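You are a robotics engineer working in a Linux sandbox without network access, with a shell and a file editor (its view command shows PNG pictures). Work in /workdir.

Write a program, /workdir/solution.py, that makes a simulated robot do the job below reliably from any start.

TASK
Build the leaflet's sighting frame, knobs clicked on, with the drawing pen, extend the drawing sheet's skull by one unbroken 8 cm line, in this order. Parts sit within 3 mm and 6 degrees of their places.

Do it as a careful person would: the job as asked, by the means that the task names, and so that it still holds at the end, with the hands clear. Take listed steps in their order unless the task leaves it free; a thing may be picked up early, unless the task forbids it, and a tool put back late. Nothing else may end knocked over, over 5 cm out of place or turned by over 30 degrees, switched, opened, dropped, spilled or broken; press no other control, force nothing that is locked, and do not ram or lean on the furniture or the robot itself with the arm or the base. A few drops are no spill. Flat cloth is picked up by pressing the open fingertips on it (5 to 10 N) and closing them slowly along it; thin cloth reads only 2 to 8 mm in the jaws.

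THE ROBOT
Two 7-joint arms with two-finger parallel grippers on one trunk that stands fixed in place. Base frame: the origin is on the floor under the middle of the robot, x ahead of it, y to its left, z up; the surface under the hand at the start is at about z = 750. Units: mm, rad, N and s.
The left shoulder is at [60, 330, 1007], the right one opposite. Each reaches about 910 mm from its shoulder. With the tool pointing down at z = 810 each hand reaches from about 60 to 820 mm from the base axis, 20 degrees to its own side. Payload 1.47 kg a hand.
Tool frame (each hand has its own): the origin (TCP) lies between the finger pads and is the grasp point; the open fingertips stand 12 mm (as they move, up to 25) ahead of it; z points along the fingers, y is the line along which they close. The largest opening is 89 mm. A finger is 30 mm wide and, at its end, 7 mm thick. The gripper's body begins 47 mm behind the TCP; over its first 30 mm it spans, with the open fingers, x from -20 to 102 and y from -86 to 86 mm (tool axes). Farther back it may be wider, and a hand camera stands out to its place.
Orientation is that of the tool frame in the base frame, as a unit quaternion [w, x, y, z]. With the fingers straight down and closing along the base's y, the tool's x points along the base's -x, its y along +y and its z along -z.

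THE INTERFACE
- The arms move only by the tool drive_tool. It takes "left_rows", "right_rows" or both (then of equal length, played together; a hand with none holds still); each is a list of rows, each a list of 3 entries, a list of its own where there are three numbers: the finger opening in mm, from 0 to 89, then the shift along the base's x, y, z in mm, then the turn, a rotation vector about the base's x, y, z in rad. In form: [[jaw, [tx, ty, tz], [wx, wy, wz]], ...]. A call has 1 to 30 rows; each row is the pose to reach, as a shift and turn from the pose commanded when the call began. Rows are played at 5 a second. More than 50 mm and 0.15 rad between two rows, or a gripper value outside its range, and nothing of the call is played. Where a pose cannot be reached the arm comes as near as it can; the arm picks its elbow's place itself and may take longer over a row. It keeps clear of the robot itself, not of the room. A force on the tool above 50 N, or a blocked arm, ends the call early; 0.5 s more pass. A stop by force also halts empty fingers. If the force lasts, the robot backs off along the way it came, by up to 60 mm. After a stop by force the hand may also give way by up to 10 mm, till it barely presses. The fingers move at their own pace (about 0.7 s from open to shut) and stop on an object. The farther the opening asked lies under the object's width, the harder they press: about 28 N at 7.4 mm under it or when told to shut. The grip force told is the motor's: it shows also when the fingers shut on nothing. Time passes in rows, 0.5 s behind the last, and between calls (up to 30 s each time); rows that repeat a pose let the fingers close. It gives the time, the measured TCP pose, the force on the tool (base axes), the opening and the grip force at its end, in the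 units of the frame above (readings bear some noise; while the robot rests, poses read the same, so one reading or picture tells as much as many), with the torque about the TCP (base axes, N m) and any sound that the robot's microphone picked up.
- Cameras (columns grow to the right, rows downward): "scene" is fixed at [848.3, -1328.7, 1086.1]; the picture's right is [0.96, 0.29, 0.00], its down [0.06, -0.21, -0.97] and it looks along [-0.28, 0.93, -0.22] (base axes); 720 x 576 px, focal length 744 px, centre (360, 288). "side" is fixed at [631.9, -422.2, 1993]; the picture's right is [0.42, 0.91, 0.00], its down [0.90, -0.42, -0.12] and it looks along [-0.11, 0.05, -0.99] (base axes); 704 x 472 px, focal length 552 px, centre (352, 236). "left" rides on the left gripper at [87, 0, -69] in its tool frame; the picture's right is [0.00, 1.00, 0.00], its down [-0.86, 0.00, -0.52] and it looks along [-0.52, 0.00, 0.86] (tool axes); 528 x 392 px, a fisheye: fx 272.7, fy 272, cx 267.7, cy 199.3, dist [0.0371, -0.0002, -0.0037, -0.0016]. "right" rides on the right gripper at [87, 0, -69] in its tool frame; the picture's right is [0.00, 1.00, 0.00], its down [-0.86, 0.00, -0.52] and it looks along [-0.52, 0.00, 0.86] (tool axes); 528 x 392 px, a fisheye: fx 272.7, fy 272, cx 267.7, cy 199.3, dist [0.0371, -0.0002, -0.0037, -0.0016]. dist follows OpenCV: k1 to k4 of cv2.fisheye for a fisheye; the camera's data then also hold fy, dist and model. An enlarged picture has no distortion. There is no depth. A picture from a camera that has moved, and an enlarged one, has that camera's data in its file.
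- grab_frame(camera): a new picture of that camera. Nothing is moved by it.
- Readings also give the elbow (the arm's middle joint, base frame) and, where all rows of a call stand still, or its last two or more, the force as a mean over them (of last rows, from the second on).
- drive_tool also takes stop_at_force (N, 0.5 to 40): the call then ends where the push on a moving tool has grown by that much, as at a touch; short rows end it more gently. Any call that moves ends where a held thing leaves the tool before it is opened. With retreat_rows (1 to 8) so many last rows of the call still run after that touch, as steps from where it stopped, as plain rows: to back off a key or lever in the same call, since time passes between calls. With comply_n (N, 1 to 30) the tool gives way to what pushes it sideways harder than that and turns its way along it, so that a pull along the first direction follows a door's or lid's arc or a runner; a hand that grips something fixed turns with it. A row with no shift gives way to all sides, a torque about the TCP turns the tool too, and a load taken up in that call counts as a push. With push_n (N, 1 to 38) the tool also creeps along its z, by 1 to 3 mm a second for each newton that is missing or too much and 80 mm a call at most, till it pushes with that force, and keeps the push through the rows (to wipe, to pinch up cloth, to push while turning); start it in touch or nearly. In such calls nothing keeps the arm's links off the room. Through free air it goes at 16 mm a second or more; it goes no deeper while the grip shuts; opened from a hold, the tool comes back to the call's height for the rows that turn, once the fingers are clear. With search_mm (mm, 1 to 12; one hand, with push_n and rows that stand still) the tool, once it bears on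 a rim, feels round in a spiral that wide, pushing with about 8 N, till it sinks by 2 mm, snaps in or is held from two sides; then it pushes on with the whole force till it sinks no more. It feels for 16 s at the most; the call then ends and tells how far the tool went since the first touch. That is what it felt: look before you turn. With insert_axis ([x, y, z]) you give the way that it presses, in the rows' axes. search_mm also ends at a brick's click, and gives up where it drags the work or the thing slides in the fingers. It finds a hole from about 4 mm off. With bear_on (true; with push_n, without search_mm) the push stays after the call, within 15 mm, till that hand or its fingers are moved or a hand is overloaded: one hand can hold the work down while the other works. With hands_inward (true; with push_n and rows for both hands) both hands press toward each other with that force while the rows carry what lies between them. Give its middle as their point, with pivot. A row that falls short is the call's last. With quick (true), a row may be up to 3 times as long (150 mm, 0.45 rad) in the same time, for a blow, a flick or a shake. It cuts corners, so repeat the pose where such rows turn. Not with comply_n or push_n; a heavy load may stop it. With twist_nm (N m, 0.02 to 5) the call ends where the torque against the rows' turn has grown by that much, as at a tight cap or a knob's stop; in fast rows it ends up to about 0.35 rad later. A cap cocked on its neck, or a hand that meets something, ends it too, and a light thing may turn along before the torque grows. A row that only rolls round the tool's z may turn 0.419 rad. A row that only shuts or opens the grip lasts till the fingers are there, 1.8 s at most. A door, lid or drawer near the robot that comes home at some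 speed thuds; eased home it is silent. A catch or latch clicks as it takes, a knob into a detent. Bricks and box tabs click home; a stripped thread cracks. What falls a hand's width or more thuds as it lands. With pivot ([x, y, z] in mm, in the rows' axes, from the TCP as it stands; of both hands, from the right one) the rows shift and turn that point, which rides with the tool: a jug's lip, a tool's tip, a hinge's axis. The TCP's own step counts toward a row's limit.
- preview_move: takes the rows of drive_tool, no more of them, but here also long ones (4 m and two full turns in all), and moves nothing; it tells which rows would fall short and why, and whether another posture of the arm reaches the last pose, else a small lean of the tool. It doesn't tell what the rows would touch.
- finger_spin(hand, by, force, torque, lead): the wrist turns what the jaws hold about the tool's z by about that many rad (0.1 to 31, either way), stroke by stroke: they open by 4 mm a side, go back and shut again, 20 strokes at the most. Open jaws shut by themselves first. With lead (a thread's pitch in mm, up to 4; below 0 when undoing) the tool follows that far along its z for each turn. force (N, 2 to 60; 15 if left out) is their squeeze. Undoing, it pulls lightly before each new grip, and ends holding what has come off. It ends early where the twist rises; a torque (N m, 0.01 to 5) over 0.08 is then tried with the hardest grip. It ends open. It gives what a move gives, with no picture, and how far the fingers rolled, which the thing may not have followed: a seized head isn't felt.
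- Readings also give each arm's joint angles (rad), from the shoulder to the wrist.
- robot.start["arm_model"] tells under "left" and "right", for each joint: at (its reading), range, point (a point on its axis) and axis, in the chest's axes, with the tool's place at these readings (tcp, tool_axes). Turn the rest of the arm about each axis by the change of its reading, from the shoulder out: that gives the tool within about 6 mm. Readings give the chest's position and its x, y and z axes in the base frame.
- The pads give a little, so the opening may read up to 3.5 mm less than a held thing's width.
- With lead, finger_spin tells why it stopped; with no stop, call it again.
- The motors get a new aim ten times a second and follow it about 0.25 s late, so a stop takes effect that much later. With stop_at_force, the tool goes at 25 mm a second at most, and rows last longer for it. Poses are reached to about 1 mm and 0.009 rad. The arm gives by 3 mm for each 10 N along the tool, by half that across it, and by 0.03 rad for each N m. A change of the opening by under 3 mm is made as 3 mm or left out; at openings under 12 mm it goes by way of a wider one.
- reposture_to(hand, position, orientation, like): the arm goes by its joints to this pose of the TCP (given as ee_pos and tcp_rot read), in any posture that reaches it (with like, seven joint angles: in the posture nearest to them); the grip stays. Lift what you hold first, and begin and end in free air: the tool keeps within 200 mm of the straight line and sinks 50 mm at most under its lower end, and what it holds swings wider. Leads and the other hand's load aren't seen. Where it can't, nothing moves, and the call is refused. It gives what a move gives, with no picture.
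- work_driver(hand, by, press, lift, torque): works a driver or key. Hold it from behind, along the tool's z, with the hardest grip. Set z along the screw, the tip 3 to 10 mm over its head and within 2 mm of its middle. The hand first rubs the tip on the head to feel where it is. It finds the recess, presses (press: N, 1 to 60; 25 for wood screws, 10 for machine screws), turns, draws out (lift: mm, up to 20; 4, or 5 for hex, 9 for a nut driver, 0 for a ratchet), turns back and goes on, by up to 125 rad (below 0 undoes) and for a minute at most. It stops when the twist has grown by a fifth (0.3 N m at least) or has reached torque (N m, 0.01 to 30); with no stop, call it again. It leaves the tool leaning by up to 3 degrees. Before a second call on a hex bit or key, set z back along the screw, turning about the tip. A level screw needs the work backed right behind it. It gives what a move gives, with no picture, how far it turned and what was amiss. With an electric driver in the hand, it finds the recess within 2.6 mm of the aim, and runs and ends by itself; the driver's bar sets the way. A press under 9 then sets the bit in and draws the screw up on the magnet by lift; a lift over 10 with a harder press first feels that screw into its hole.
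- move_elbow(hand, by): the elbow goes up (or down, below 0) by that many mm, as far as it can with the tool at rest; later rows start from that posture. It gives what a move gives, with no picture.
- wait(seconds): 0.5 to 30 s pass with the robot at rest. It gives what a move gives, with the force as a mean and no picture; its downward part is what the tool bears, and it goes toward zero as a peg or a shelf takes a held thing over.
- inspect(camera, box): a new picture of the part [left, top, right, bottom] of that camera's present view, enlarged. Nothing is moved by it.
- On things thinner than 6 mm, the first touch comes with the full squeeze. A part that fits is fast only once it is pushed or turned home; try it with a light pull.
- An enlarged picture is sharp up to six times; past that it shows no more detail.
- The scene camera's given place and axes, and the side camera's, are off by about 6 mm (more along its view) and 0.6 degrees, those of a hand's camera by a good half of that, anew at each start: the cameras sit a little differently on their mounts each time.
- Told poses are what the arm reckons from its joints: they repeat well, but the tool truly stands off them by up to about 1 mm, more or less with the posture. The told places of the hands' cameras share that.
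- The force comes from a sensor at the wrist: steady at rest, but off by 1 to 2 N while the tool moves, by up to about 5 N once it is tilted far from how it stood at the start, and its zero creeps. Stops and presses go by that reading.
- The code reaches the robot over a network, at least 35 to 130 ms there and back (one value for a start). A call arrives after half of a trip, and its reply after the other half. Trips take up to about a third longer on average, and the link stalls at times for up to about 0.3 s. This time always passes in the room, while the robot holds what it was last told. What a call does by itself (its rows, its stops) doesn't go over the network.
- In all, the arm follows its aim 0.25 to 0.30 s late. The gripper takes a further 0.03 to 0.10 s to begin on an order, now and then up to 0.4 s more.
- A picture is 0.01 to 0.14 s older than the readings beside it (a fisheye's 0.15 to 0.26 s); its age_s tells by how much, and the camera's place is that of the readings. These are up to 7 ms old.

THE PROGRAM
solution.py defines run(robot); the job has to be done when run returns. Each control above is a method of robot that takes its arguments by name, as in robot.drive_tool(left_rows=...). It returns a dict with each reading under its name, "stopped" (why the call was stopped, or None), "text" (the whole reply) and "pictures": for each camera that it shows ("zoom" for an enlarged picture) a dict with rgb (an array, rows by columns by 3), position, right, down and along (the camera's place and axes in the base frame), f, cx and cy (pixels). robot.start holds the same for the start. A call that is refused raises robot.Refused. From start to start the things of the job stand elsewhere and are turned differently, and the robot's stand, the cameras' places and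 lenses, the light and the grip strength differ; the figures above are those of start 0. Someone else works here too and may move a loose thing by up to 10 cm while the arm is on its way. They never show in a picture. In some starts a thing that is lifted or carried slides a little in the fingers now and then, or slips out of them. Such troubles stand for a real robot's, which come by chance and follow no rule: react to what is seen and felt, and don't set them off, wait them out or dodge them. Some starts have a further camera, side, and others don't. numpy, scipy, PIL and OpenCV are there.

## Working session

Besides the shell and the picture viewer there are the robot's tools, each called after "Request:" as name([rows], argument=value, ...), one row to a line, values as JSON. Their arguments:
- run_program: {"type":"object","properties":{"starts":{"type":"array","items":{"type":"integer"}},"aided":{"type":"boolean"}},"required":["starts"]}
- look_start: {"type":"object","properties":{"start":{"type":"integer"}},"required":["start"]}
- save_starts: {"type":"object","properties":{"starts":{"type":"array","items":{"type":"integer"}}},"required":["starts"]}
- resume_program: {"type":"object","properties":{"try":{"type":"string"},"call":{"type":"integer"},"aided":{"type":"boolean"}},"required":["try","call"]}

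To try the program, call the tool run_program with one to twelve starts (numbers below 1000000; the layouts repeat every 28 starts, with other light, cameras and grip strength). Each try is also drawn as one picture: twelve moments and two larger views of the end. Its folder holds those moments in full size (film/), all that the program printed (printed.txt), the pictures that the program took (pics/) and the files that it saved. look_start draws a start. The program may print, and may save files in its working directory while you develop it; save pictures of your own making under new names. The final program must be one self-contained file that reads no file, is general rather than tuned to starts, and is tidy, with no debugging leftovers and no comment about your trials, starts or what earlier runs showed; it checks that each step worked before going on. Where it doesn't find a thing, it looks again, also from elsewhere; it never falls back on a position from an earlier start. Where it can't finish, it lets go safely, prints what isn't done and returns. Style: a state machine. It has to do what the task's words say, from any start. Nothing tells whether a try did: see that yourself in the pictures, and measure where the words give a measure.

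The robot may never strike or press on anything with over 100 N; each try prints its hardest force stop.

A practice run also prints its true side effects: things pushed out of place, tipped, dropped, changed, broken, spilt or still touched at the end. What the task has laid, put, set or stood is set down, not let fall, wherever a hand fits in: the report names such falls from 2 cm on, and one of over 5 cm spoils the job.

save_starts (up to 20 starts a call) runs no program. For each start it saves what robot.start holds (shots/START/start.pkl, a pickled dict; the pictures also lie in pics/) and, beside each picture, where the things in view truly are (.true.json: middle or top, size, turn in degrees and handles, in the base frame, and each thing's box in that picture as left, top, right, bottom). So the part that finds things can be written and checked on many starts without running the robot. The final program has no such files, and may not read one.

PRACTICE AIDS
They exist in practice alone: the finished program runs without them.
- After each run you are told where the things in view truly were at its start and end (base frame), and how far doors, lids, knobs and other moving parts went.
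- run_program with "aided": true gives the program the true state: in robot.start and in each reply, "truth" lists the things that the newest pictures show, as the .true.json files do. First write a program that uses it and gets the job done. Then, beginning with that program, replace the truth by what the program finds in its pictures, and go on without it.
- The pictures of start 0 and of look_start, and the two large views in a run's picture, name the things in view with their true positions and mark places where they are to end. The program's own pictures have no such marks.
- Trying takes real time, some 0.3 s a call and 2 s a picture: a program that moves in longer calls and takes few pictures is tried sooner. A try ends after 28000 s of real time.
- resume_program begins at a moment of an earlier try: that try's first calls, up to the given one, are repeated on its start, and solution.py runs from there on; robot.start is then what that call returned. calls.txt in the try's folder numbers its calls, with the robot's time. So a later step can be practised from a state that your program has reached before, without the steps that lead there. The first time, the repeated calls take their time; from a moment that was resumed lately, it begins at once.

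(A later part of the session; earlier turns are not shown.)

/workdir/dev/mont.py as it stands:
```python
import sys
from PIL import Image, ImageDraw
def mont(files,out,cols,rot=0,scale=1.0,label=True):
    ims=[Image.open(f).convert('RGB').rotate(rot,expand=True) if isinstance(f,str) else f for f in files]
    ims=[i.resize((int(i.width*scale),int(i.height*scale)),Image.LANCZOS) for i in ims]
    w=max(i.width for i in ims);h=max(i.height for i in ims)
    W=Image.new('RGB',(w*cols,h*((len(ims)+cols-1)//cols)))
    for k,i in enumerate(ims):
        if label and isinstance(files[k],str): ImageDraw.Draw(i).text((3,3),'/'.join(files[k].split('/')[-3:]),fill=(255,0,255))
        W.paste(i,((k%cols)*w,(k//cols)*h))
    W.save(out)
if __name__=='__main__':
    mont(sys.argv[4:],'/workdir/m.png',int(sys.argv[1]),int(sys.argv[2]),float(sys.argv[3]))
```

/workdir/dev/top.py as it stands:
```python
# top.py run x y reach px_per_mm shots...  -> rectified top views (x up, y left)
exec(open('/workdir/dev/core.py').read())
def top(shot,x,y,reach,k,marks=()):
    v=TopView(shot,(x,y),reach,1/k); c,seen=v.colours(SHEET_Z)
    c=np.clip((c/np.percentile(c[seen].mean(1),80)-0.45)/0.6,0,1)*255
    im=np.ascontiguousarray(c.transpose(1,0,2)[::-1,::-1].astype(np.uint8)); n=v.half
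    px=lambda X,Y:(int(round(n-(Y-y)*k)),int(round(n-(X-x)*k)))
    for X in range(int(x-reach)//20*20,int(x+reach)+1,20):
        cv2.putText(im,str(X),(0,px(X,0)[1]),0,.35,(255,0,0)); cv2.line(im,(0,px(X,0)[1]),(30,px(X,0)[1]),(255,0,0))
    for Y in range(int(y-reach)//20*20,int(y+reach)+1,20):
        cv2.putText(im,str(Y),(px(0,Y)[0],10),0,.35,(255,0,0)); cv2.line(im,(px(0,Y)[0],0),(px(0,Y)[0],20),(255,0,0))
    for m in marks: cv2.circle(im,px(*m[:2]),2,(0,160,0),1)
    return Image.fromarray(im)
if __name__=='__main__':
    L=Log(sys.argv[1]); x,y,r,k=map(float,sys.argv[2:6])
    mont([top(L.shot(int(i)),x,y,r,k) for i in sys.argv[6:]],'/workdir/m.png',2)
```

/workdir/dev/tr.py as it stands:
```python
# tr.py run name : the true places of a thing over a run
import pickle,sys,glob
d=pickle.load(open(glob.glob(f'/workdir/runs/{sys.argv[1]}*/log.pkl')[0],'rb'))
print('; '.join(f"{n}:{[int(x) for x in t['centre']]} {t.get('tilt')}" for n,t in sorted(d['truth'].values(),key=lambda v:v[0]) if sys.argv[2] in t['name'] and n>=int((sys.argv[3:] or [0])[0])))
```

```bash
cd /workdir && cat dev/core.py dev/vf.py; cat dev/ed.py; cat dev/evd.py dev/vd.py
```

```text
import glob
_src=''.join(open(f).read() for f in sorted(glob.glob('/workdir/src/*.py')))
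open('/workdir/dev/_built.py','w').write(_src)
exec(compile(_src,'/workdir/dev/_built.py','exec'))
np.set_printoptions(precision=3,suppress=True,linewidth=170)
from PIL import Image
def overlay(shot,items,gamma=0.7,scale=1,others=()):
    im=(255*(shot.rgb/255)**gamma).astype(np.uint8)
    im=cv2.resize(im,None,fx=scale,fy=scale,interpolation=cv2.INTER_CUBIC)
    for T,shape,col in items:
        P,_,_=shape.edges(apply(inverse(T),shot.eye)); P=apply(T,P)
        if not shape.on_hand: P=P[shot.sees(P,others)]
        for u,v in (shot.project(P)+.5)*scale-.5:
            if abs(u)<5000 and abs(v)<5000: cv2.circle(im,(int(u*16),int(v*16)),16,col,-1,cv2.LINE_AA,4)
    return Image.fromarray(im)
import pickle,sys,os,json
sys.path.insert(0,'/workdir/dev'); sys.path.insert(0,'/workdir')
from mont import mont
def load(s,run='012'):
    log,T=pickle.load(open(f'/workdir/runs/{run}_start{s}/log.pkl','rb'))
    return [(tag,Shot(p,c,t,o)) for tag,p,c,t,o in log],T
def tp(T,n): return [flat(*t['centre'],np.radians(t['yaw'] or 0)) for k,t in sorted(T.items()) if t['name']==n]
H={'grooved post':82,'bottom rail':10,'top rail':5,'grid pane':52,'peep sight':24,'post knob':10,'sight rod':36.5,'sight sleeve':20,'frame base':11,'frame board':14}
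def rundir(r):
    return sorted(glob.glob(f'/workdir/runs/{r}*'))[0] if not os.path.isdir(f'/workdir/runs/{r}') else f'/workdir/runs/{r}'
class Log:
    def __init__(s,r):
        d=pickle.load(open(rundir(r)+'/log.pkl','rb')); s.fits=d['fits']; s.raw=d['shots']; s.truth=d['truth']; s.d=d
        b=Bench(); s.shape={t.name:t.shape for t in (*[v for v in vars(b).values() if isinstance(v,Thing)],*b.parts)}; s.shape['?']=pane_top_shape()
    def shot(s,i):
        p,c,t,o=s.raw[i][:4]; return Shot({**p,'rgb':cv2.imdecode(p['rgb'],1)},c,t,o)
    def refit(s,i,shape=None,prior=None):
        f=s.fits[i]
        return fit_shape([(s.shot(k),shape or s.shape[f['name']]) for k in f['shots']],f['guess'],f['prior'] if prior is None else prior,f['frame'],[(T,s.shape[n]) for T,n in f['others'] if n in s.shape])
    def view(s,i,scale=1.2,gamma=.7):
        f=s.fits[i]; out=[]
        for k in f['shots']:
            im=overlay(s.shot(k),[(f['pose'],s.shape[f['name']],(0,255,0))],gamma,scale,[(T,s.shape[n]) for T,n in f['others'] if n in s.shape])
            ImageDraw.Draw(im).text((3,3),f"{i} {f['name']} {f['support']:.2f} {f['state']}",fill=(255,0,255)); out.append(im)
        return out
from PIL import ImageDraw
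def job_at(run,call):
    """offline Job restored from a snapshot"""
    L=Log(run); g=globals()
    txt=open('/workdir/dev/m_debug.py').read()
    exec(txt[txt.index('def _things(job)'):txt.index('import re as _re')],g)
    class R: start=_blank(L.d['start']); Refused=KeyError
    job=Job(R); keep=Job.calibrate; _restore(job,pickle.loads(L.d['snaps'][call][0])); Job.calibrate=keep
    return job,L
def why(arm,T,opening,bench,*but):
    q=arm.model.solve(T); out=['posture',None if q is None else q.round(2)]
    sol=list(T@hand_solids(opening)) if q is None else arm.model.solids(q,opening)
    for t in bench.things(*but):
        g=[gaps(b,[t.pose@x for x in t.solids]).min() for b in sol]
        if min(g)<15: out.append((t.name,int(np.argmin(g)),round(min(g),1)))
    return out
def plan_way(b,p,arms): return Planner(b,p,p.pose,arms).way()
def halved(s,k=2):
    p=dict(s.picture); p['rgb']=cv2.resize(np.asarray(p['rgb']),None,fx=1/k,fy=1/k,interpolation=cv2.INTER_AREA)
    for a in('f','cx','cy','fy'):
        if a in p: p[a]=p[a]/k
    return Shot(p,s.camera,s.tool,s.opening)
# vf.py run scale cols ids...   (id = fit number, or sN for a plain shot)
exec(open('/workdir/dev/core.py').read())
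L=Log(sys.argv[1]); sc=float(sys.argv[2]); ims=[]
for a in sys.argv[4:]:
    if '/' in a: r,a=a.split('/'); L=Log(r)
    ims+=[overlay(L.shot(int(a[1:])),[],.7,sc)] if a[0]=='s' else L.view(int(a),sc)
mont(ims,'/workdir/m.png',int(sys.argv[3]))
def sub(p,a,b,new):
    p='/workdir/src/'+p.removesuffix('.py')+'.py'; s=open(p).read(); i=s.index(a); j=s.index(b,i) if b else len(s)
    open(p,'w').write(s[:i]+new+s[j:])
def rep(p,a,b):
    p='/workdir/src/'+p.removesuffix('.py')+'.py'; s=open(p).read(); assert s.count(a)==1,(s.count(a),a)
    open(p,'w').write(s.replace(a,b))
# evd.py runs : the drawn lines
exec(open('/workdir/dev/core.py').read())
for d in sorted(x for r in sys.argv[1:] for x in glob.glob(f'/workdir/runs/{r}*')):
    run=os.path.basename(d)
    if not os.path.exists(d+'/log.pkl'): continue
    L=Log(run)
    for call,sn in L.d['snaps'].items():
        if pickle.loads(sn[0])['state']!='check_line': continue
        job,_=job_at(run,call); s,e=job.line; a=job.arm; h=unit(e-s); out=''
        for i,r in enumerate(L.raw):
            if r[5].startswith('check_line') and call<=r[4]<call+25:
                sh=L.shot(i); v=InkView(sh,(s+e)/2,60,[(sh.tool@a.held,a.part.shape)]); p=v.follow(s,e)
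                if p is None: out+=' hidden'; continue
                ink=v.ink>.1; lab=cv2.connectedComponents(cv2.dilate(ink.astype(np.uint8),disc(1)))[1]*ink
                near=v.grid[ink&(norm(v.grid-s[:2])<9)]; w=v.ink[ink&(norm(v.grid-s[:2])<9)]; blob=np.r_[near[cv2.GaussianBlur(v.ink,(0,0),1.5)[ink&(norm(v.grid-s[:2])<9)].argmax()],SHEET_Z]
                out+=f' | short {(e-p)@h:.1f} aside {np.cross(h,p-s)[2]:.1f} darkest at {(blob-s)@h:.1f} {np.cross(h,blob-s)[2]:.1f} parts {len(set(lab[norm(v.grid-s[:2])<7]))-1}'
        print(run,a.side,'askew %.2f'%np.cross(a.tool[:3,1],h)[2],out,flush=True)
# vd.py runs : picture of the drawn lines, with the planned ends marked
exec(open('/workdir/dev/top.py').read().split("if __name__")[0])
ims=[]
for d in sorted(x for r in sys.argv[1:] for x in glob.glob(f'/workdir/runs/{r}*')):
    run=os.path.basename(d)
    if not os.path.exists(d+'/log.pkl'): continue
    L=Log(run); calls=[c for c,sn in L.d['snaps'].items() if pickle.loads(sn[0])['state']=='check_line']
    if not calls: continue
    job,_=job_at(run,calls[0]); s,e=job.line; i=[i for i,r in enumerate(L.raw) if r[5].startswith('check_line')][-1]
    im=top(L.shot(i),*((s+e)/2)[:2],55,3.4,(s,e)); ImageDraw.Draw(im).text((100,350),run,fill=(255,0,255)); ims.append(im)
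mont(ims,'/workdir/m.png',min(5,len(ims)) if len(ims)!=6 else 3)
```

```bash
cd /workdir && export OMP_NUM_THREADS=1 OPENBLAS_NUM_THREADS=1; grep -H "fit#.* base s=0\.[0-3]" runs/04[0-4]_*/trace.txt runs/03[5-9]_*/trace.txt | cut -c1-150; rm -f m.png; python dev/vf.py 044_start59 1.0 2 73 113
```

```text
runs/042_start60/trace.txt:      fit#100 base s=0.35/0.6 d=[-1.8 -1.2 -0.6] r=[1 -4 32] at=[367.2 -206.4 749.4]
runs/044_start59/trace.txt:      fit#73 base s=0.37/0.3 d=[-0.4 -0.2 -0.2] r=[-0 -0 1] at=[402.6 -320.6 749.8]
runs/044_start59/trace.txt:      fit#96 base s=0.35/0.5 d=[-1.3 -0.3 0.0] r=[7 -5 -3] at=[401.7 -320.7 750.0]
runs/044_start59/trace.txt:      fit#113 base s=0.38/0.3 d=[-0.3 -0.1 -0.2] r=[-0 -0 1] at=[402.7 -320.5 749.8]
runs/044_start59/trace.txt:      fit#136 base s=0.29/0.5 d=[-0.5 -1.2 -0.6] r=[6 2 -4] at=[402.6 -321.6 749.4]
runs/044_start59/trace.txt:      fit#153 base s=0.38/0.3 d=[-0.5 -0.1 -0.1] r=[-0 -0 1] at=[402.6 -320.4 749.9]
runs/044_start59/trace.txt:      fit#176 base s=0.30/0.5 d=[-1.2 -0.3 -0.3] r=[7 -2 -4] at=[401.9 -320.7 749.7]
runs/035_start40/trace.txt:      fit#309 base s=0.38/0.4 d=[-0.4 0.0 0.0] r=[0 -3 -1] at=[438.0 -219.8 750.0]
runs/035_start40/trace.txt:      fit#319 base s=0.38/0.4 d=[-0.1 -0.6 -0.0] r=[1 -1 -5] at=[442.1 -235.3 750.0]
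runs/035_start40/trace.txt:      fit#360 base s=0.38/0.4 d=[-1.7 2.0 -1.1] r=[1 2 50] at=[442.3 -227.1 748.9]
runs/035_start41/trace.txt:      fit#381 base s=0.35/0.5 d=[-0.9 0.1 -0.3] r=[-3 0 8] at=[470.0 -112.2 749.7]
runs/035_start42/trace.txt:      fit#52 base s=0.36/0.4 d=[2.3 1.2 2.5] r=[-13 -4 53] at=[377.7 -270.1 752.5]
runs/035_start42/trace.txt:      fit#92 base s=0.34/0.3 d=[0.2 -0.5 0.1] r=[2 3 -7] at=[443.5 -148.2 750.1]
runs/035_start42/trace.txt:      fit#300 base s=0.37/0.6 d=[1.1 -0.7 -0.5] r=[2 1 3] at=[455.1 -120.2 749.5]
runs/035_start44/trace.txt:      fit#273 base s=0.37/0.6 d=[0.7 -0.7 -0.0] r=[-2 -5 -10] at=[441.0 -310.8 750.0]
runs/035_start44/trace.txt:      fit#524 base s=0.31/0.5 d=[-0.5 -1.7 0.8] r=[-3 -11 -17] at=[446.7 -283.7 750.8]
runs/035_start46/trace.txt:      fit#244 base s=0.39/0.5 d=[0.2 0.5 1.4] r=[-8 -7 3] at=[427.7 -216.2 751.4]
runs/035_start46/trace.txt:      fit#281 base s=0.31/0.5 d=[-0.1 -0.1 0.8] r=[-1 6 3] at=[429.6 -247.2 750.8]
runs/035_start46/trace.txt:      fit#353 base s=0.33/0.3 d=[-1.0 -3.7 0.0] r=[-0 -0 4] at=[429.4 -223.0 750.0]
runs/035_start46/trace.txt:      fit#408 base s=0.36/0.3 d=[0.9 0.3 0.8] r=[-1 1 6] at=[408.8 -217.0 750.8]
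runs/036_start50/trace.txt:      fit#284 base s=0.39/0.3 d=[-0.9 3.4 -1.5] r=[0 -2 -10] at=[346.5 -215.7 748.5]
runs/036_start54/trace.txt:      fit#184 base s=0.00/0.0 d=[0.0 -0.0 0.0] r=[0 0 -0] at=[435.3 -188.3 750.0]
runs/036_start55/trace.txt:      fit#174 base s=0.39/0.5 d=[1.1 -1.0 0.0] r=[2 1 4] at=[401.1 -300.8 750.0]
runs/036_start59/trace.txt:      fit#82 base s=0.29/0.5 d=[0.9 4.2 0.9] r=[-14 7 -72] at=[404.0 -315.7 750.9]
runs/036_start59/trace.txt:      fit#120 base s=0.32/0.5 d=[-1.3 -0.9 -0.2] r=[6 -1 -1] at=[401.9 -320.8 749.8]
runs/036_start59/trace.txt:      fit#158 base s=0.29/0.5 d=[-1.3 -0.7 0.1] r=[5 -8 8] at=[401.9 -320.6 750.1]
```

View /workdir/m.png

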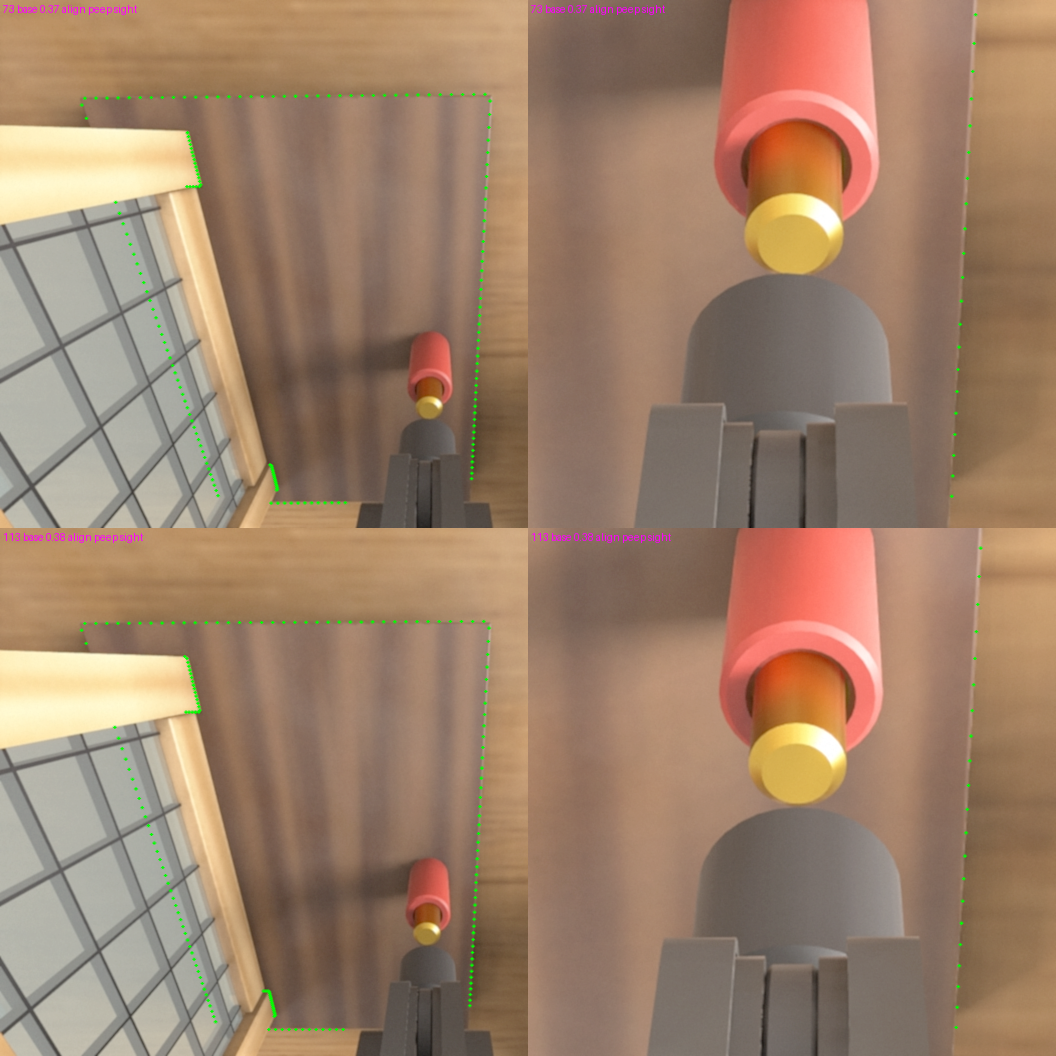

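```bash
cd /workdir && export OMP_NUM_THREADS=1 OPENBLAS_NUM_THREADS=1; cat > dev/evb.py <<'''EOF'''
# base fits in align: right guess against shifted guesses
exec(open('/workdir/dev/core.py').read())
rng=np.random.default_rng(0); rows=[]
for d in sorted(x for r in sys.argv[1:] for x in glob.glob(f'/workdir/runs/{r}*')):
    if not os.path.exists(d+'/log.pkl'): continue
    L=Log(os.path.basename(d))
    for i,f in enumerate(L.fits):
        if f['name']=='base' and f['state'].startswith('align'):
            views=[(L.shot(k),L.shape['base']) for k in f['shots']]; others=[(T,L.shape[n]) for T,n in f['others'] if n in L.shape]
            for far in (0,rng.uniform(12,30),rng.uniform(30,100)):
                a=rng.uniform(0,6.3); G=shifted(f['guess'],far*np.array([np.cos(a),np.sin(a),0]))
                r=fit_shape(views,G,f['prior'],None,others)
                rows.append((os.path.basename(d),f['state'][6:],far,r.support,r.weakest,norm((r.pose-G)[:2,3]),abs(yaw_of(inverse(G)@r.pose))))
pickle.dump(rows,open('/tmp/evb.pkl','wb'))
for name in sorted(set(r[1] for r in rows)):
    A=np.array([r[2:] for r in rows if r[1]==name]); g=A[A[:,0]==0]; b=A[A[:,0]>0]
    print(f'{name:13} n={len(g)} right: support',np.percentile(g[:,1],[0,10,50]).round(2),'weakest',np.percentile(g[:,2],[0,10,50]).round(2),'move',np.percentile(g[:,3],[50,100]).round(1),'| wrong: support',np.percentile(b[:,1],[50,90,100]).round(2),'weakest',np.percentile(b[:,2],[50,90,100]).round(2))
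EOF
time python dev/evb.py 044 042
```

```text
bottom rail   n=15 right: support [0.52 0.59 0.62] weakest [0.33 0.33 0.45] move [0.7 1.6] | wrong: support [0.14 0.29 0.45] weakest [0.01 0.07 0.36]
grid pane     n=15 right: support [0.51 0.53 0.62] weakest [0.37 0.41 0.53] move [0.4 1.3] | wrong: support [0.14 0.25 0.37] weakest [0.01 0.06 0.18]
knob          n=12 right: support [0.47 0.51 0.67] weakest [0.2  0.21 0.56] move [0.4 1.7] | wrong: support [0.16 0.42 0.51] weakest [0.01 0.07 0.36]
peep sight    n=9 right: support [0.37 0.38 0.48] weakest [0.14 0.14 0.24] move [0.5 1. ] | wrong: support [0.11 0.28 0.34] weakest [0.03 0.05 0.08]
post          n=30 right: support [0.62 0.7  0.74] weakest [0.46 0.47 0.6 ] move [0.8 2.4] | wrong: support [0.13 0.38 0.46] weakest [0.01 0.08 0.34]
sight rod     n=6 right: support [0.46 0.48 0.66] weakest [0.19 0.27 0.46] move [0.4 1. ] | wrong: support [0.23 0.32 0.42] weakest [0.02 0.03 0.04]
sight sleeve  n=6 right: support [0.44 0.44 0.6 ] weakest [0.14 0.16 0.31] move [0.3 0.5] | wrong: support [0.12 0.25 0.41] weakest [0.01 0.08 0.14]
top rail      n=6 right: support [0.59 0.64 0.7 ] weakest [0.55 0.55 0.62] move [0.3 1. ] | wrong: support [0.12 0.32 0.36] weakest [0.   0.02 0.04]
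real	0m37.511s
user	0m33.907s
sys	0m3.481s
```

```bash
cd /workdir && export OMP_NUM_THREADS=1 OPENBLAS_NUM_THREADS=1; cat > /tmp/e1.py <<'''EOF'''
import glob,pickle,os,collections,numpy as np
S=collections.defaultdict(list)
for d in sorted(glob.glob('/workdir/runs/0[34]*')):
    if not os.path.exists(d+'/log.pkl'): continue
    try: L=pickle.load(open(d+'/log.pkl','rb'))
    except Exception as e: continue
    best={}
    for f in L['fits']:
        st=f['state'].strip()
        if st in('survey','calibrate'):
            if f['name']=='hand': S['calibrate hand'].append((f['support'],os.path.basename(d)))
            else: best[f['name']]=max(best.get(f['name'],0),f['support'])
        elif st.split()[0] in('approach','check','align') and os.path.basename(d)>='035':
            S[st+' / '+f['name']].append((f['support'],os.path.basename(d)))
    for k,v in best.items(): S['survey '+k].append((v,os.path.basename(d)))
for k in sorted(S):
    v=sorted(S[k]); print(f'{k:38} n={len(v):3} med {v[len(v)//2][0]:.2f} low',' '.join(f'{a:.2f}({b[:3]}_{b[9:]})' for a,b in v[:6]))
EOF
python /tmp/e1.py
```

```text
align bottom rail / base               n= 26 med 0.61 low 0.52(042_60) 0.55(036_59) 0.56(036_50) 0.57(036_55) 0.58(044_55) 0.59(042_62)
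align bottom rail / bottom rail        n= 29 med 0.68 low 0.56(036_49) 0.57(036_49) 0.58(042_62) 0.58(044_55) 0.58(036_53) 0.59(036_55)
align grid pane / ?                    n= 27 med 0.64 low 0.55(044_47) 0.57(042_60) 0.57(036_55) 0.57(041_51) 0.58(044_55) 0.58(036_53)
align grid pane / base                 n= 27 med 0.62 low 0.51(036_59) 0.51(044_59) 0.52(044_70) 0.54(042_60) 0.57(035_40) 0.57(044_68)
align knob / base                      n= 34 med 0.68 low 0.45(036_59) 0.47(044_59) 0.47(036_48) 0.47(036_48) 0.49(035_40) 0.51(044_70)
align knob / knob                      n= 35 med 0.74 low 0.27(044_47) 0.63(044_68) 0.67(036_56) 0.68(044_59) 0.70(036_53) 0.70(036_59)
align knob / post                      n= 34 med 0.65 low 0.00(036_59) 0.00(044_59) 0.46(036_59) 0.56(036_50) 0.58(036_57) 0.60(044_70)
align peep sight / base                n= 20 med 0.48 low 0.37(044_59) 0.38(044_59) 0.38(044_59) 0.40(044_68) 0.43(036_56) 0.44(036_49)
align peep sight / peep sight          n= 21 med 0.77 low 0.65(044_59) 0.66(036_48) 0.67(044_59) 0.68(044_59) 0.69(036_59) 0.69(036_52)
align peep sight / sight rod           n= 17 med 0.72 low 0.20(035_40) 0.66(036_48) 0.67(036_52) 0.69(035_40) 0.72(044_68) 0.72(036_56)
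align post / base                      n= 52 med 0.73 low 0.57(035_40) 0.62(042_60) 0.63(036_48) 0.66(042_60) 0.68(036_59) 0.69(044_59)
align post / post                      n= 53 med 0.80 low 0.66(036_48) 0.69(044_70) 0.71(036_56) 0.71(035_40) 0.72(042_62) 0.73(044_59)
align sight rod / base                 n= 16 med 0.68 low 0.44(036_56) 0.46(044_70) 0.51(044_59) 0.53(036_59) 0.54(036_48) 0.58(035_40)
align sight rod / sight rod            n= 16 med 0.83 low 0.63(036_48) 0.76(044_59) 0.77(036_59) 0.78(036_52) 0.79(036_49) 0.82(036_56)
align sight sleeve / base              n= 16 med 0.61 low 0.44(044_70) 0.45(044_59) 0.46(036_59) 0.49(035_40) 0.49(036_56) 0.51(036_48)
align sight sleeve / sight rod         n= 16 med 0.78 low 0.59(036_48) 0.68(036_59) 0.70(044_59) 0.70(036_52) 0.73(035_40) 0.74(036_49)
align sight sleeve / sight sleeve      n= 17 med 0.69 low 0.30(035_40) 0.58(036_59) 0.59(044_59) 0.62(036_48) 0.64(035_40) 0.65(036_52)
align top rail / base                  n= 19 med 0.70 low 0.59(036_59) 0.59(036_55) 0.59(044_59) 0.60(036_49) 0.61(035_40) 0.62(036_50)
align top rail / top rail              n= 19 med 0.78 low 0.71(036_55) 0.71(043_69) 0.73(036_55) 0.73(044_55) 0.75(036_59) 0.76(044_59)
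approach bottom rail / bottom rail     n= 30 med 0.76 low 0.69(044_47) 0.71(036_50) 0.73(036_59) 0.73(036_51) 0.73(035_40) 0.74(044_59)
approach drawing pen / drawing pen     n= 26 med 0.75 low 0.57(036_55) 0.58(037_55) 0.58(044_55) 0.60(036_56) 0.61(036_48) 0.62(036_53)
approach grid pane / grid pane         n= 49 med 0.57 low 0.42(035_40) 0.42(036_49) 0.43(042_60) 0.44(036_52) 0.47(042_62) 0.48(036_51)
approach knob / knob                   n= 38 med 0.63 low 0.41(044_47) 0.45(036_49) 0.56(035_40) 0.57(036_48) 0.59(036_49) 0.60(044_68)
approach peep sight / peep sight       n= 19 med 0.67 low 0.64(044_71) 0.65(036_52) 0.66(036_48) 0.66(036_53) 0.67(044_59) 0.67(036_59)
approach post / post                   n= 55 med 0.80 low 0.68(042_61) 0.72(044_68) 0.75(042_62) 0.75(036_51) 0.75(042_65) 0.76(042_66)
approach sight rod / sight rod         n= 16 med 0.80 low 0.68(036_48) 0.75(035_40) 0.77(036_53) 0.77(044_71) 0.78(036_57) 0.78(036_49)
approach sight sleeve / sight sleeve   n= 16 med 0.65 low 0.61(044_47) 0.61(036_48) 0.62(044_70) 0.63(036_52) 0.63(036_50) 0.64(044_68)
approach top rail / top rail           n= 19 med 0.89 low 0.17(043_69) 0.87(044_70) 0.87(036_52) 0.88(044_59) 0.88(036_59) 0.88(035_40)
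calibrate hand                         n= 72 med 0.89 low 0.84(042_60) 0.84(036_53) 0.84(042_65) 0.85(044_59) 0.85(044_47) 0.85(036_59)
check bottom rail / bottom rail        n= 26 med 0.88 low 0.83(036_51) 0.85(042_61) 0.85(042_62) 0.86(036_55) 0.86(042_60) 0.86(044_70)
check bottom rail / post               n= 36 med 0.69 low 0.35(044_55) 0.36(044_59) 0.37(044_68) 0.39(044_70) 0.40(044_59) 0.41(044_70)
check drawing pen / drawing pen        n= 21 med 0.79 low 0.65(044_55) 0.67(036_55) 0.74(036_56) 0.75(044_70) 0.75(037_49) 0.76(036_49)
check grid pane / ?                    n= 27 med 0.71 low 0.52(042_69) 0.54(043_69) 0.59(042_66) 0.60(044_71) 0.60(041_51) 0.61(042_61)
check grid pane / post                 n= 36 med 0.75 low 0.51(044_59) 0.51(044_59) 0.52(044_71) 0.54(044_55) 0.56(044_70) 0.58(044_47)
check knob / knob                      n= 34 med 0.73 low 0.51(035_40) 0.63(035_40) 0.65(036_49) 0.66(036_52) 0.66(044_59) 0.67(036_49)
check peep sight / peep sight          n= 16 med 0.71 low 0.66(036_55) 0.68(044_55) 0.68(036_57) 0.68(036_59) 0.68(036_48) 0.70(044_59)
check post / post                      n= 52 med 0.80 low 0.69(036_48) 0.70(042_62) 0.71(035_40) 0.72(035_40) 0.73(044_70) 0.74(036_49)
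check sight rod / sight rod            n= 16 med 0.76 low 0.59(036_48) 0.66(036_59) 0.69(044_59) 0.72(036_49) 0.72(035_40) 0.73(036_52)
check sight sleeve / sight sleeve      n= 16 med 0.72 low 0.68(044_70) 0.71(036_59) 0.71(044_71) 0.71(044_59) 0.72(036_49) 0.72(044_47)
check top rail / top rail              n= 17 med 0.86 low 0.80(036_55) 0.83(044_55) 0.85(036_53) 0.85(036_59) 0.85(036_48) 0.85(044_71)
survey base                            n= 36 med 0.70 low 0.60(042_60) 0.61(036_59) 0.61(044_70) 0.62(044_59) 0.65(044_47) 0.65(036_52)
survey board                           n= 36 med 0.76 low 0.71(034_41) 0.71(033_42) 0.71(036_48) 0.71(033_41) 0.73(042_65) 0.73(044_70)
survey bottom rail                     n= 36 med 0.79 low 0.66(044_70) 0.74(033_42) 0.76(034_41) 0.77(044_47) 0.77(042_64) 0.77(036_51)
survey leaflet                         n= 36 med 0.61 low 0.53(033_41) 0.53(034_41) 0.56(033_43) 0.57(036_51) 0.57(033_42) 0.58(042_60)
survey post                            n= 36 med 0.62 low 0.54(036_51) 0.54(037_49) 0.55(036_49) 0.55(034_41) 0.55(042_61) 0.56(033_41)
```

```bash
cd /workdir && dev/pq 044_start47 100 116 190 | grep -v "fit#.*\(board\|leaflet\)" | head -40; echo ----; dev/pq 042_start63 68 84 190 | head -30
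```

```text
 == check post @100
 fit#62 post s=0.83/0.9 d=[-0.3 -0.2 1.6] r=[-5 -4 1] at=[483.6 -246.1 755.6]
 == choose post @102
 way seat right cost 3.3 lean 0.27 from [337 284 768] tilt 0 to [468 -167 782] 0s
 == approach bottom rail @102
 fit#63 bottom rail s=0.77/1.0 d=[1.9 -0.3 0.1] r=[1 -1 -8] at=[336.6 282.2 768.1]
 == grasp bottom rail @108
 111 t176 drive r n4 j28 [1.6 10.6 -38.6] {sf: 4} -> [342.6 324.0 803.8] F[0.0 0.0 0.1] w27.7 g0 
 !! TROUBLE the fingers missed the bottom rail
 == recover bottom rail @112
 == survey bottom rail @115
 fit#69 grid pane s=0.47/0.7 d=[0.0 -1.7 -0.3] r=[17 -0 -0] at=[468.4 260.8 753.7]
 fit#70 top rail s=0.91/1.0 d=[0.4 -0.0 0.1] r=[6 2 -2] at=[400.0 265.1 775.1]
 fit#71 knob s=0.75/1.0 d=[0.8 0.3 -0.9] r=[0 1 -0] at=[308.5 116.0 767.1]
 fit#72 sight rod s=0.79/0.8 d=[-0.3 -0.4 -0.1] r=[2 -2 -0] at=[383.6 116.6 753.9]
 fit#73 peep sight s=0.58/1.0 d=[-1.0 -0.7 -0.1] r=[-0 -1 -22] at=[301.3 179.5 767.9]
 fit#75 grid pane s=0.47/0.7 d=[-0.2 -1.8 -0.3] r=[18 -1 -1] at=[468.4 260.8 753.7]
 fit#76 top rail s=0.91/1.0 d=[0.2 -0.2 0.2] r=[6 2 -2] at=[399.9 265.0 775.2]
 fit#77 knob s=0.75/1.0 d=[0.5 0.0 -0.9] r=[1 1 -0] at=[308.5 116.0 767.1]
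 fit#78 sight rod s=0.79/0.8 d=[-0.5 -0.6 -0.2] r=[3 -4 -0] at=[383.7 116.5 753.8]
 fit#79 peep sight s=0.58/1.0 d=[-1.2 -0.9 -0.1] r=[-1 -1 -23] at=[301.4 179.3 767.9]
 fit#84 base s=0.47/0.8 d=[-0.0 0.2 -0.3] r=[2 -0 -2] at=[420.6 -176.2 749.7]
 fit#85 post s=0.83/0.4 d=[1.1 0.7 -0.0] r=[-2 3 -51] at=[450.8 -88.7 754.0]
 fit#86 post s=0.61/0.8 d=[1.6 -0.7 -0.5] r=[7 -5 -16] at=[484.3 -245.7 753.5]
 fit#87 base s=0.52/0.7 d=[-0.2 -0.0 -0.3] r=[2 0 15] at=[420.6 -176.3 749.7]
 fit#88 post s=0.84/0.4 d=[-0.3 -0.4 0.0] r=[-0 2 -43] at=[451.3 -88.4 754.0]
 fit#89 post s=0.61/0.8 d=[0.7 -0.0 -0.4] r=[3 -8 -10] at=[483.7 -246.1 753.6]
----
 == check post @68
 fit#27 post s=0.83/0.9 d=[-0.2 -0.5 0.7] r=[-7 -2 3] at=[486.8 -407.8 754.7]
 == choose post @70
 way seat right cost 3.3 lean 0.27 from [400 110 768] tilt 0 to [473 -328 782] 0s
 == approach bottom rail @70
 fit#28 bottom rail s=0.77/1.0 d=[1.5 1.2 -0.0] r=[-3 2 -1] at=[401.4 108.3 768.0]
 == grasp bottom rail @77
 80 t118 drive r n4 j28 [1.3 10.6 -38.6] {sf: 4} -> [406.7 146.6 816.3] F[0.4 -0.2 0.3] w28.3 g0 STOP 4 (right) FORCE 
 !! TROUBLE the fingers met something beside the bottom rail
 == recover bottom rail @80
 == survey bottom rail @83
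 fit#33 board s=0.83/0.9 d=[0.3 0.0 -0.8] r=[-0 9 1] at=[444.2 13.4 749.2]
 fit#34 grid pane s=0.63/0.7 d=[-0.2 -1.4 -0.6] r=[29 1 3] at=[532.7 88.7 753.4]
 fit#35 top rail s=0.83/1.0 d=[-0.1 0.3 -0.7] r=[15 2 1] at=[464.2 91.9 774.3]
 fit#36 knob s=0.63/0.8 d=[0.8 0.0 -0.7] r=[0 -1 -0] at=[374.8 -59.1 767.3]
 fit#37 knob s=0.64/0.8 d=[0.7 0.2 -0.5] r=[-0 -0 0] at=[367.6 -118.6 767.5]
 fit#38 sight rod s=0.87/0.8 d=[-0.3 -0.4 -0.6] r=[-0 -5 0] at=[450.2 -57.2 753.4]
 fit#39 sight sleeve s=0.70/0.9 d=[-2.1 -1.0 -2.3] r=[3 -2 -0] at=[441.9 -119.9 765.7]
 fit#40 peep sight s=0.57/0.9 d=[-1.7 -0.7 -0.7] r=[-5 -4 -34] at=[366.8 4.8 767.3]
 fit#41 board s=0.83/0.9 d=[0.5 0.3 -0.8] r=[-0 9 1] at=[444.2 13.4 749.2]
 fit#42 grid pane s=0.63/0.7 d=[-0.1 -1.2 -0.5] r=[29 1 3] at=[532.6 88.7 753.5]
 fit#43 top rail s=0.83/1.0 d=[0.0 0.5 -0.6] r=[15 2 1] at=[464.2 92.0 774.4]
 fit#44 knob s=0.63/0.8 d=[0.8 0.3 -0.7] r=[0 -0 0] at=[374.8 -59.1 767.3]
 fit#45 knob s=0.66/1.0 d=[1.2 0.4 0.1] r=[0 -3 0] at=[367.6 -119.0 768.1]
 fit#46 sight rod s=0.87/0.8 d=[-0.3 -0.2 -0.5] r=[-1 -4 -0] at=[450.1 -57.1 753.5]
 fit#47 sight sleeve s=0.71/0.9 d=[-2.1 -0.8 -2.2] r=[3 -1 0] at=[441.9 -119.8 765.8]
 fit#48 peep sight s=0.57/0.9 d=[-1.7 -0.5 -0.6] r=[-6 -4 -33] at=[366.8 4.9 767.4]
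 fit#53 base s=0.56/0.8 d=[0.2 0.0 -0.5] r=[7 -1 0] at=[425.0 -338.2 749.5]
 fit#54 post s=0.63/0.8 d=[-1.1 0.4 0.1] r=[1 2 -26] at=[458.5 -249.8 754.1]
 fit#55 post s=0.60/0.5 d=[-0.2 1.1 0.1] r=[4 2 9] at=[487.0 -408.1 754.1]
```

```bash
cd /workdir && export OMP_NUM_THREADS=1; dev/pb 044_start47 112 175 | head -20; python dev/tr.py 044_start47 "bottom rail" 90 | head -12;  echo ---; dev/pb 042_start63 80 140 | head; python dev/tr.py 042_start63 "bottom rail" 60 | head; ls runs/044_start47 runs/044_start47/pics | head -30; sed -n 110,114p runs/044_start47/calls.txt | cut -c1-200
```

```text
 == search bottom rail @129
 guess#96 r150 ev=0.75 s=0.75 v=1.0 tone=0.95 at=[361.0 218.9 780.2] tilt=5 true [360.0, 218.0, 778.0] tilt 0
 guess#97 r12 ev=0.75 s=0.75 v=1.0 tone=0.91 at=[360.3 219.1 778.7] tilt=0 true [360.0, 218.0, 778.0] tilt 0
 way drag left cost 50.4 lean 0.00 from [360 219 768] tilt 0 to [360 261 768] 2s
 == drag bottom rail @174
109:[337, 284, 778] 0; 110:[355, 232, 778] 0; 178:[360, 218, 778] 0; 221:[361, 260, 778] 0; 222:[361, 259, 808] 0; 223:[361, 259, 1088] 0; 225:[424, 116, 1102] 10; 226:[460, -30, 1101] 9; 227:[459, -30, 1101] 9; 228:[468, -167, 1088] 0; 229:[468, -168, 985] 0; 232:[467, -168, 950] 0; 233:[468, -168, 950] 0; 234:[467, -168, 931] 0; 235:[466, -168, 793] 0; 840:[466, -168, 782] 0
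---
 == search bottom rail @97
 guess#65 r150 ev=0.82 s=0.82 v=1.0 tone=0.95 at=[419.4 84.5 777.5] tilt=1 true [418.0, 86.0, 778.0] tilt 0
 guess#66 r12 ev=0.76 s=0.76 v=1.0 tone=0.96 at=[419.2 84.8 778.2] tilt=0 true [418.0, 86.0, 778.0] tilt 0
 way seat right cost 5.2 lean 0.27 from [419 85 768] tilt 0 to [473 -328 782] 0s
 way seat right cost 0.2 lean 0.00 from [534 88 754] tilt 0 to [473 -328 792] 0s
78:[400, 110, 778] 0; 79:[418, 84, 778] 0; 120:[418, 86, 778] 0; 121:[419, 85, 778] 1; 122:[418, 85, 808] 1; 123:[419, 86, 1068] 1; 124:[496, -116, 1073] 3; 125:[496, -115, 1073] 3; 127:[473, -326, 1068] 1; 128:[473, -327, 985] 1; 129:[472, -326, 950] 1; 132:[472, -326, 951] 1; 133:[472, -327, 931] 1; 134:[472, -327, 793] 1; 293:[472, -326, 782] 0
runs/044_start47:
calls.txt
film
film.png
log.pkl
mem.txt
pics
printed.txt
solution.py
trace.txt

runs/044_start47/pics:
000_left.json
000_left.png
000_right.json
000_right.png
000_scene.json
000_scene.png
000_side.json
000_side.png
001_zoom.json
001_zoom.png
002_zoom.json
002_zoom.png
003_zoom.json
003_zoom.png
004_zoom.json
004_zoom.png
007_right.json
007_right.png
110 173.8 s drive_tool
111 176.0 s drive_tool
112 177.4 s drive_tool
113 178.6 s drive_tool
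114 182.3 s drive_tool
```

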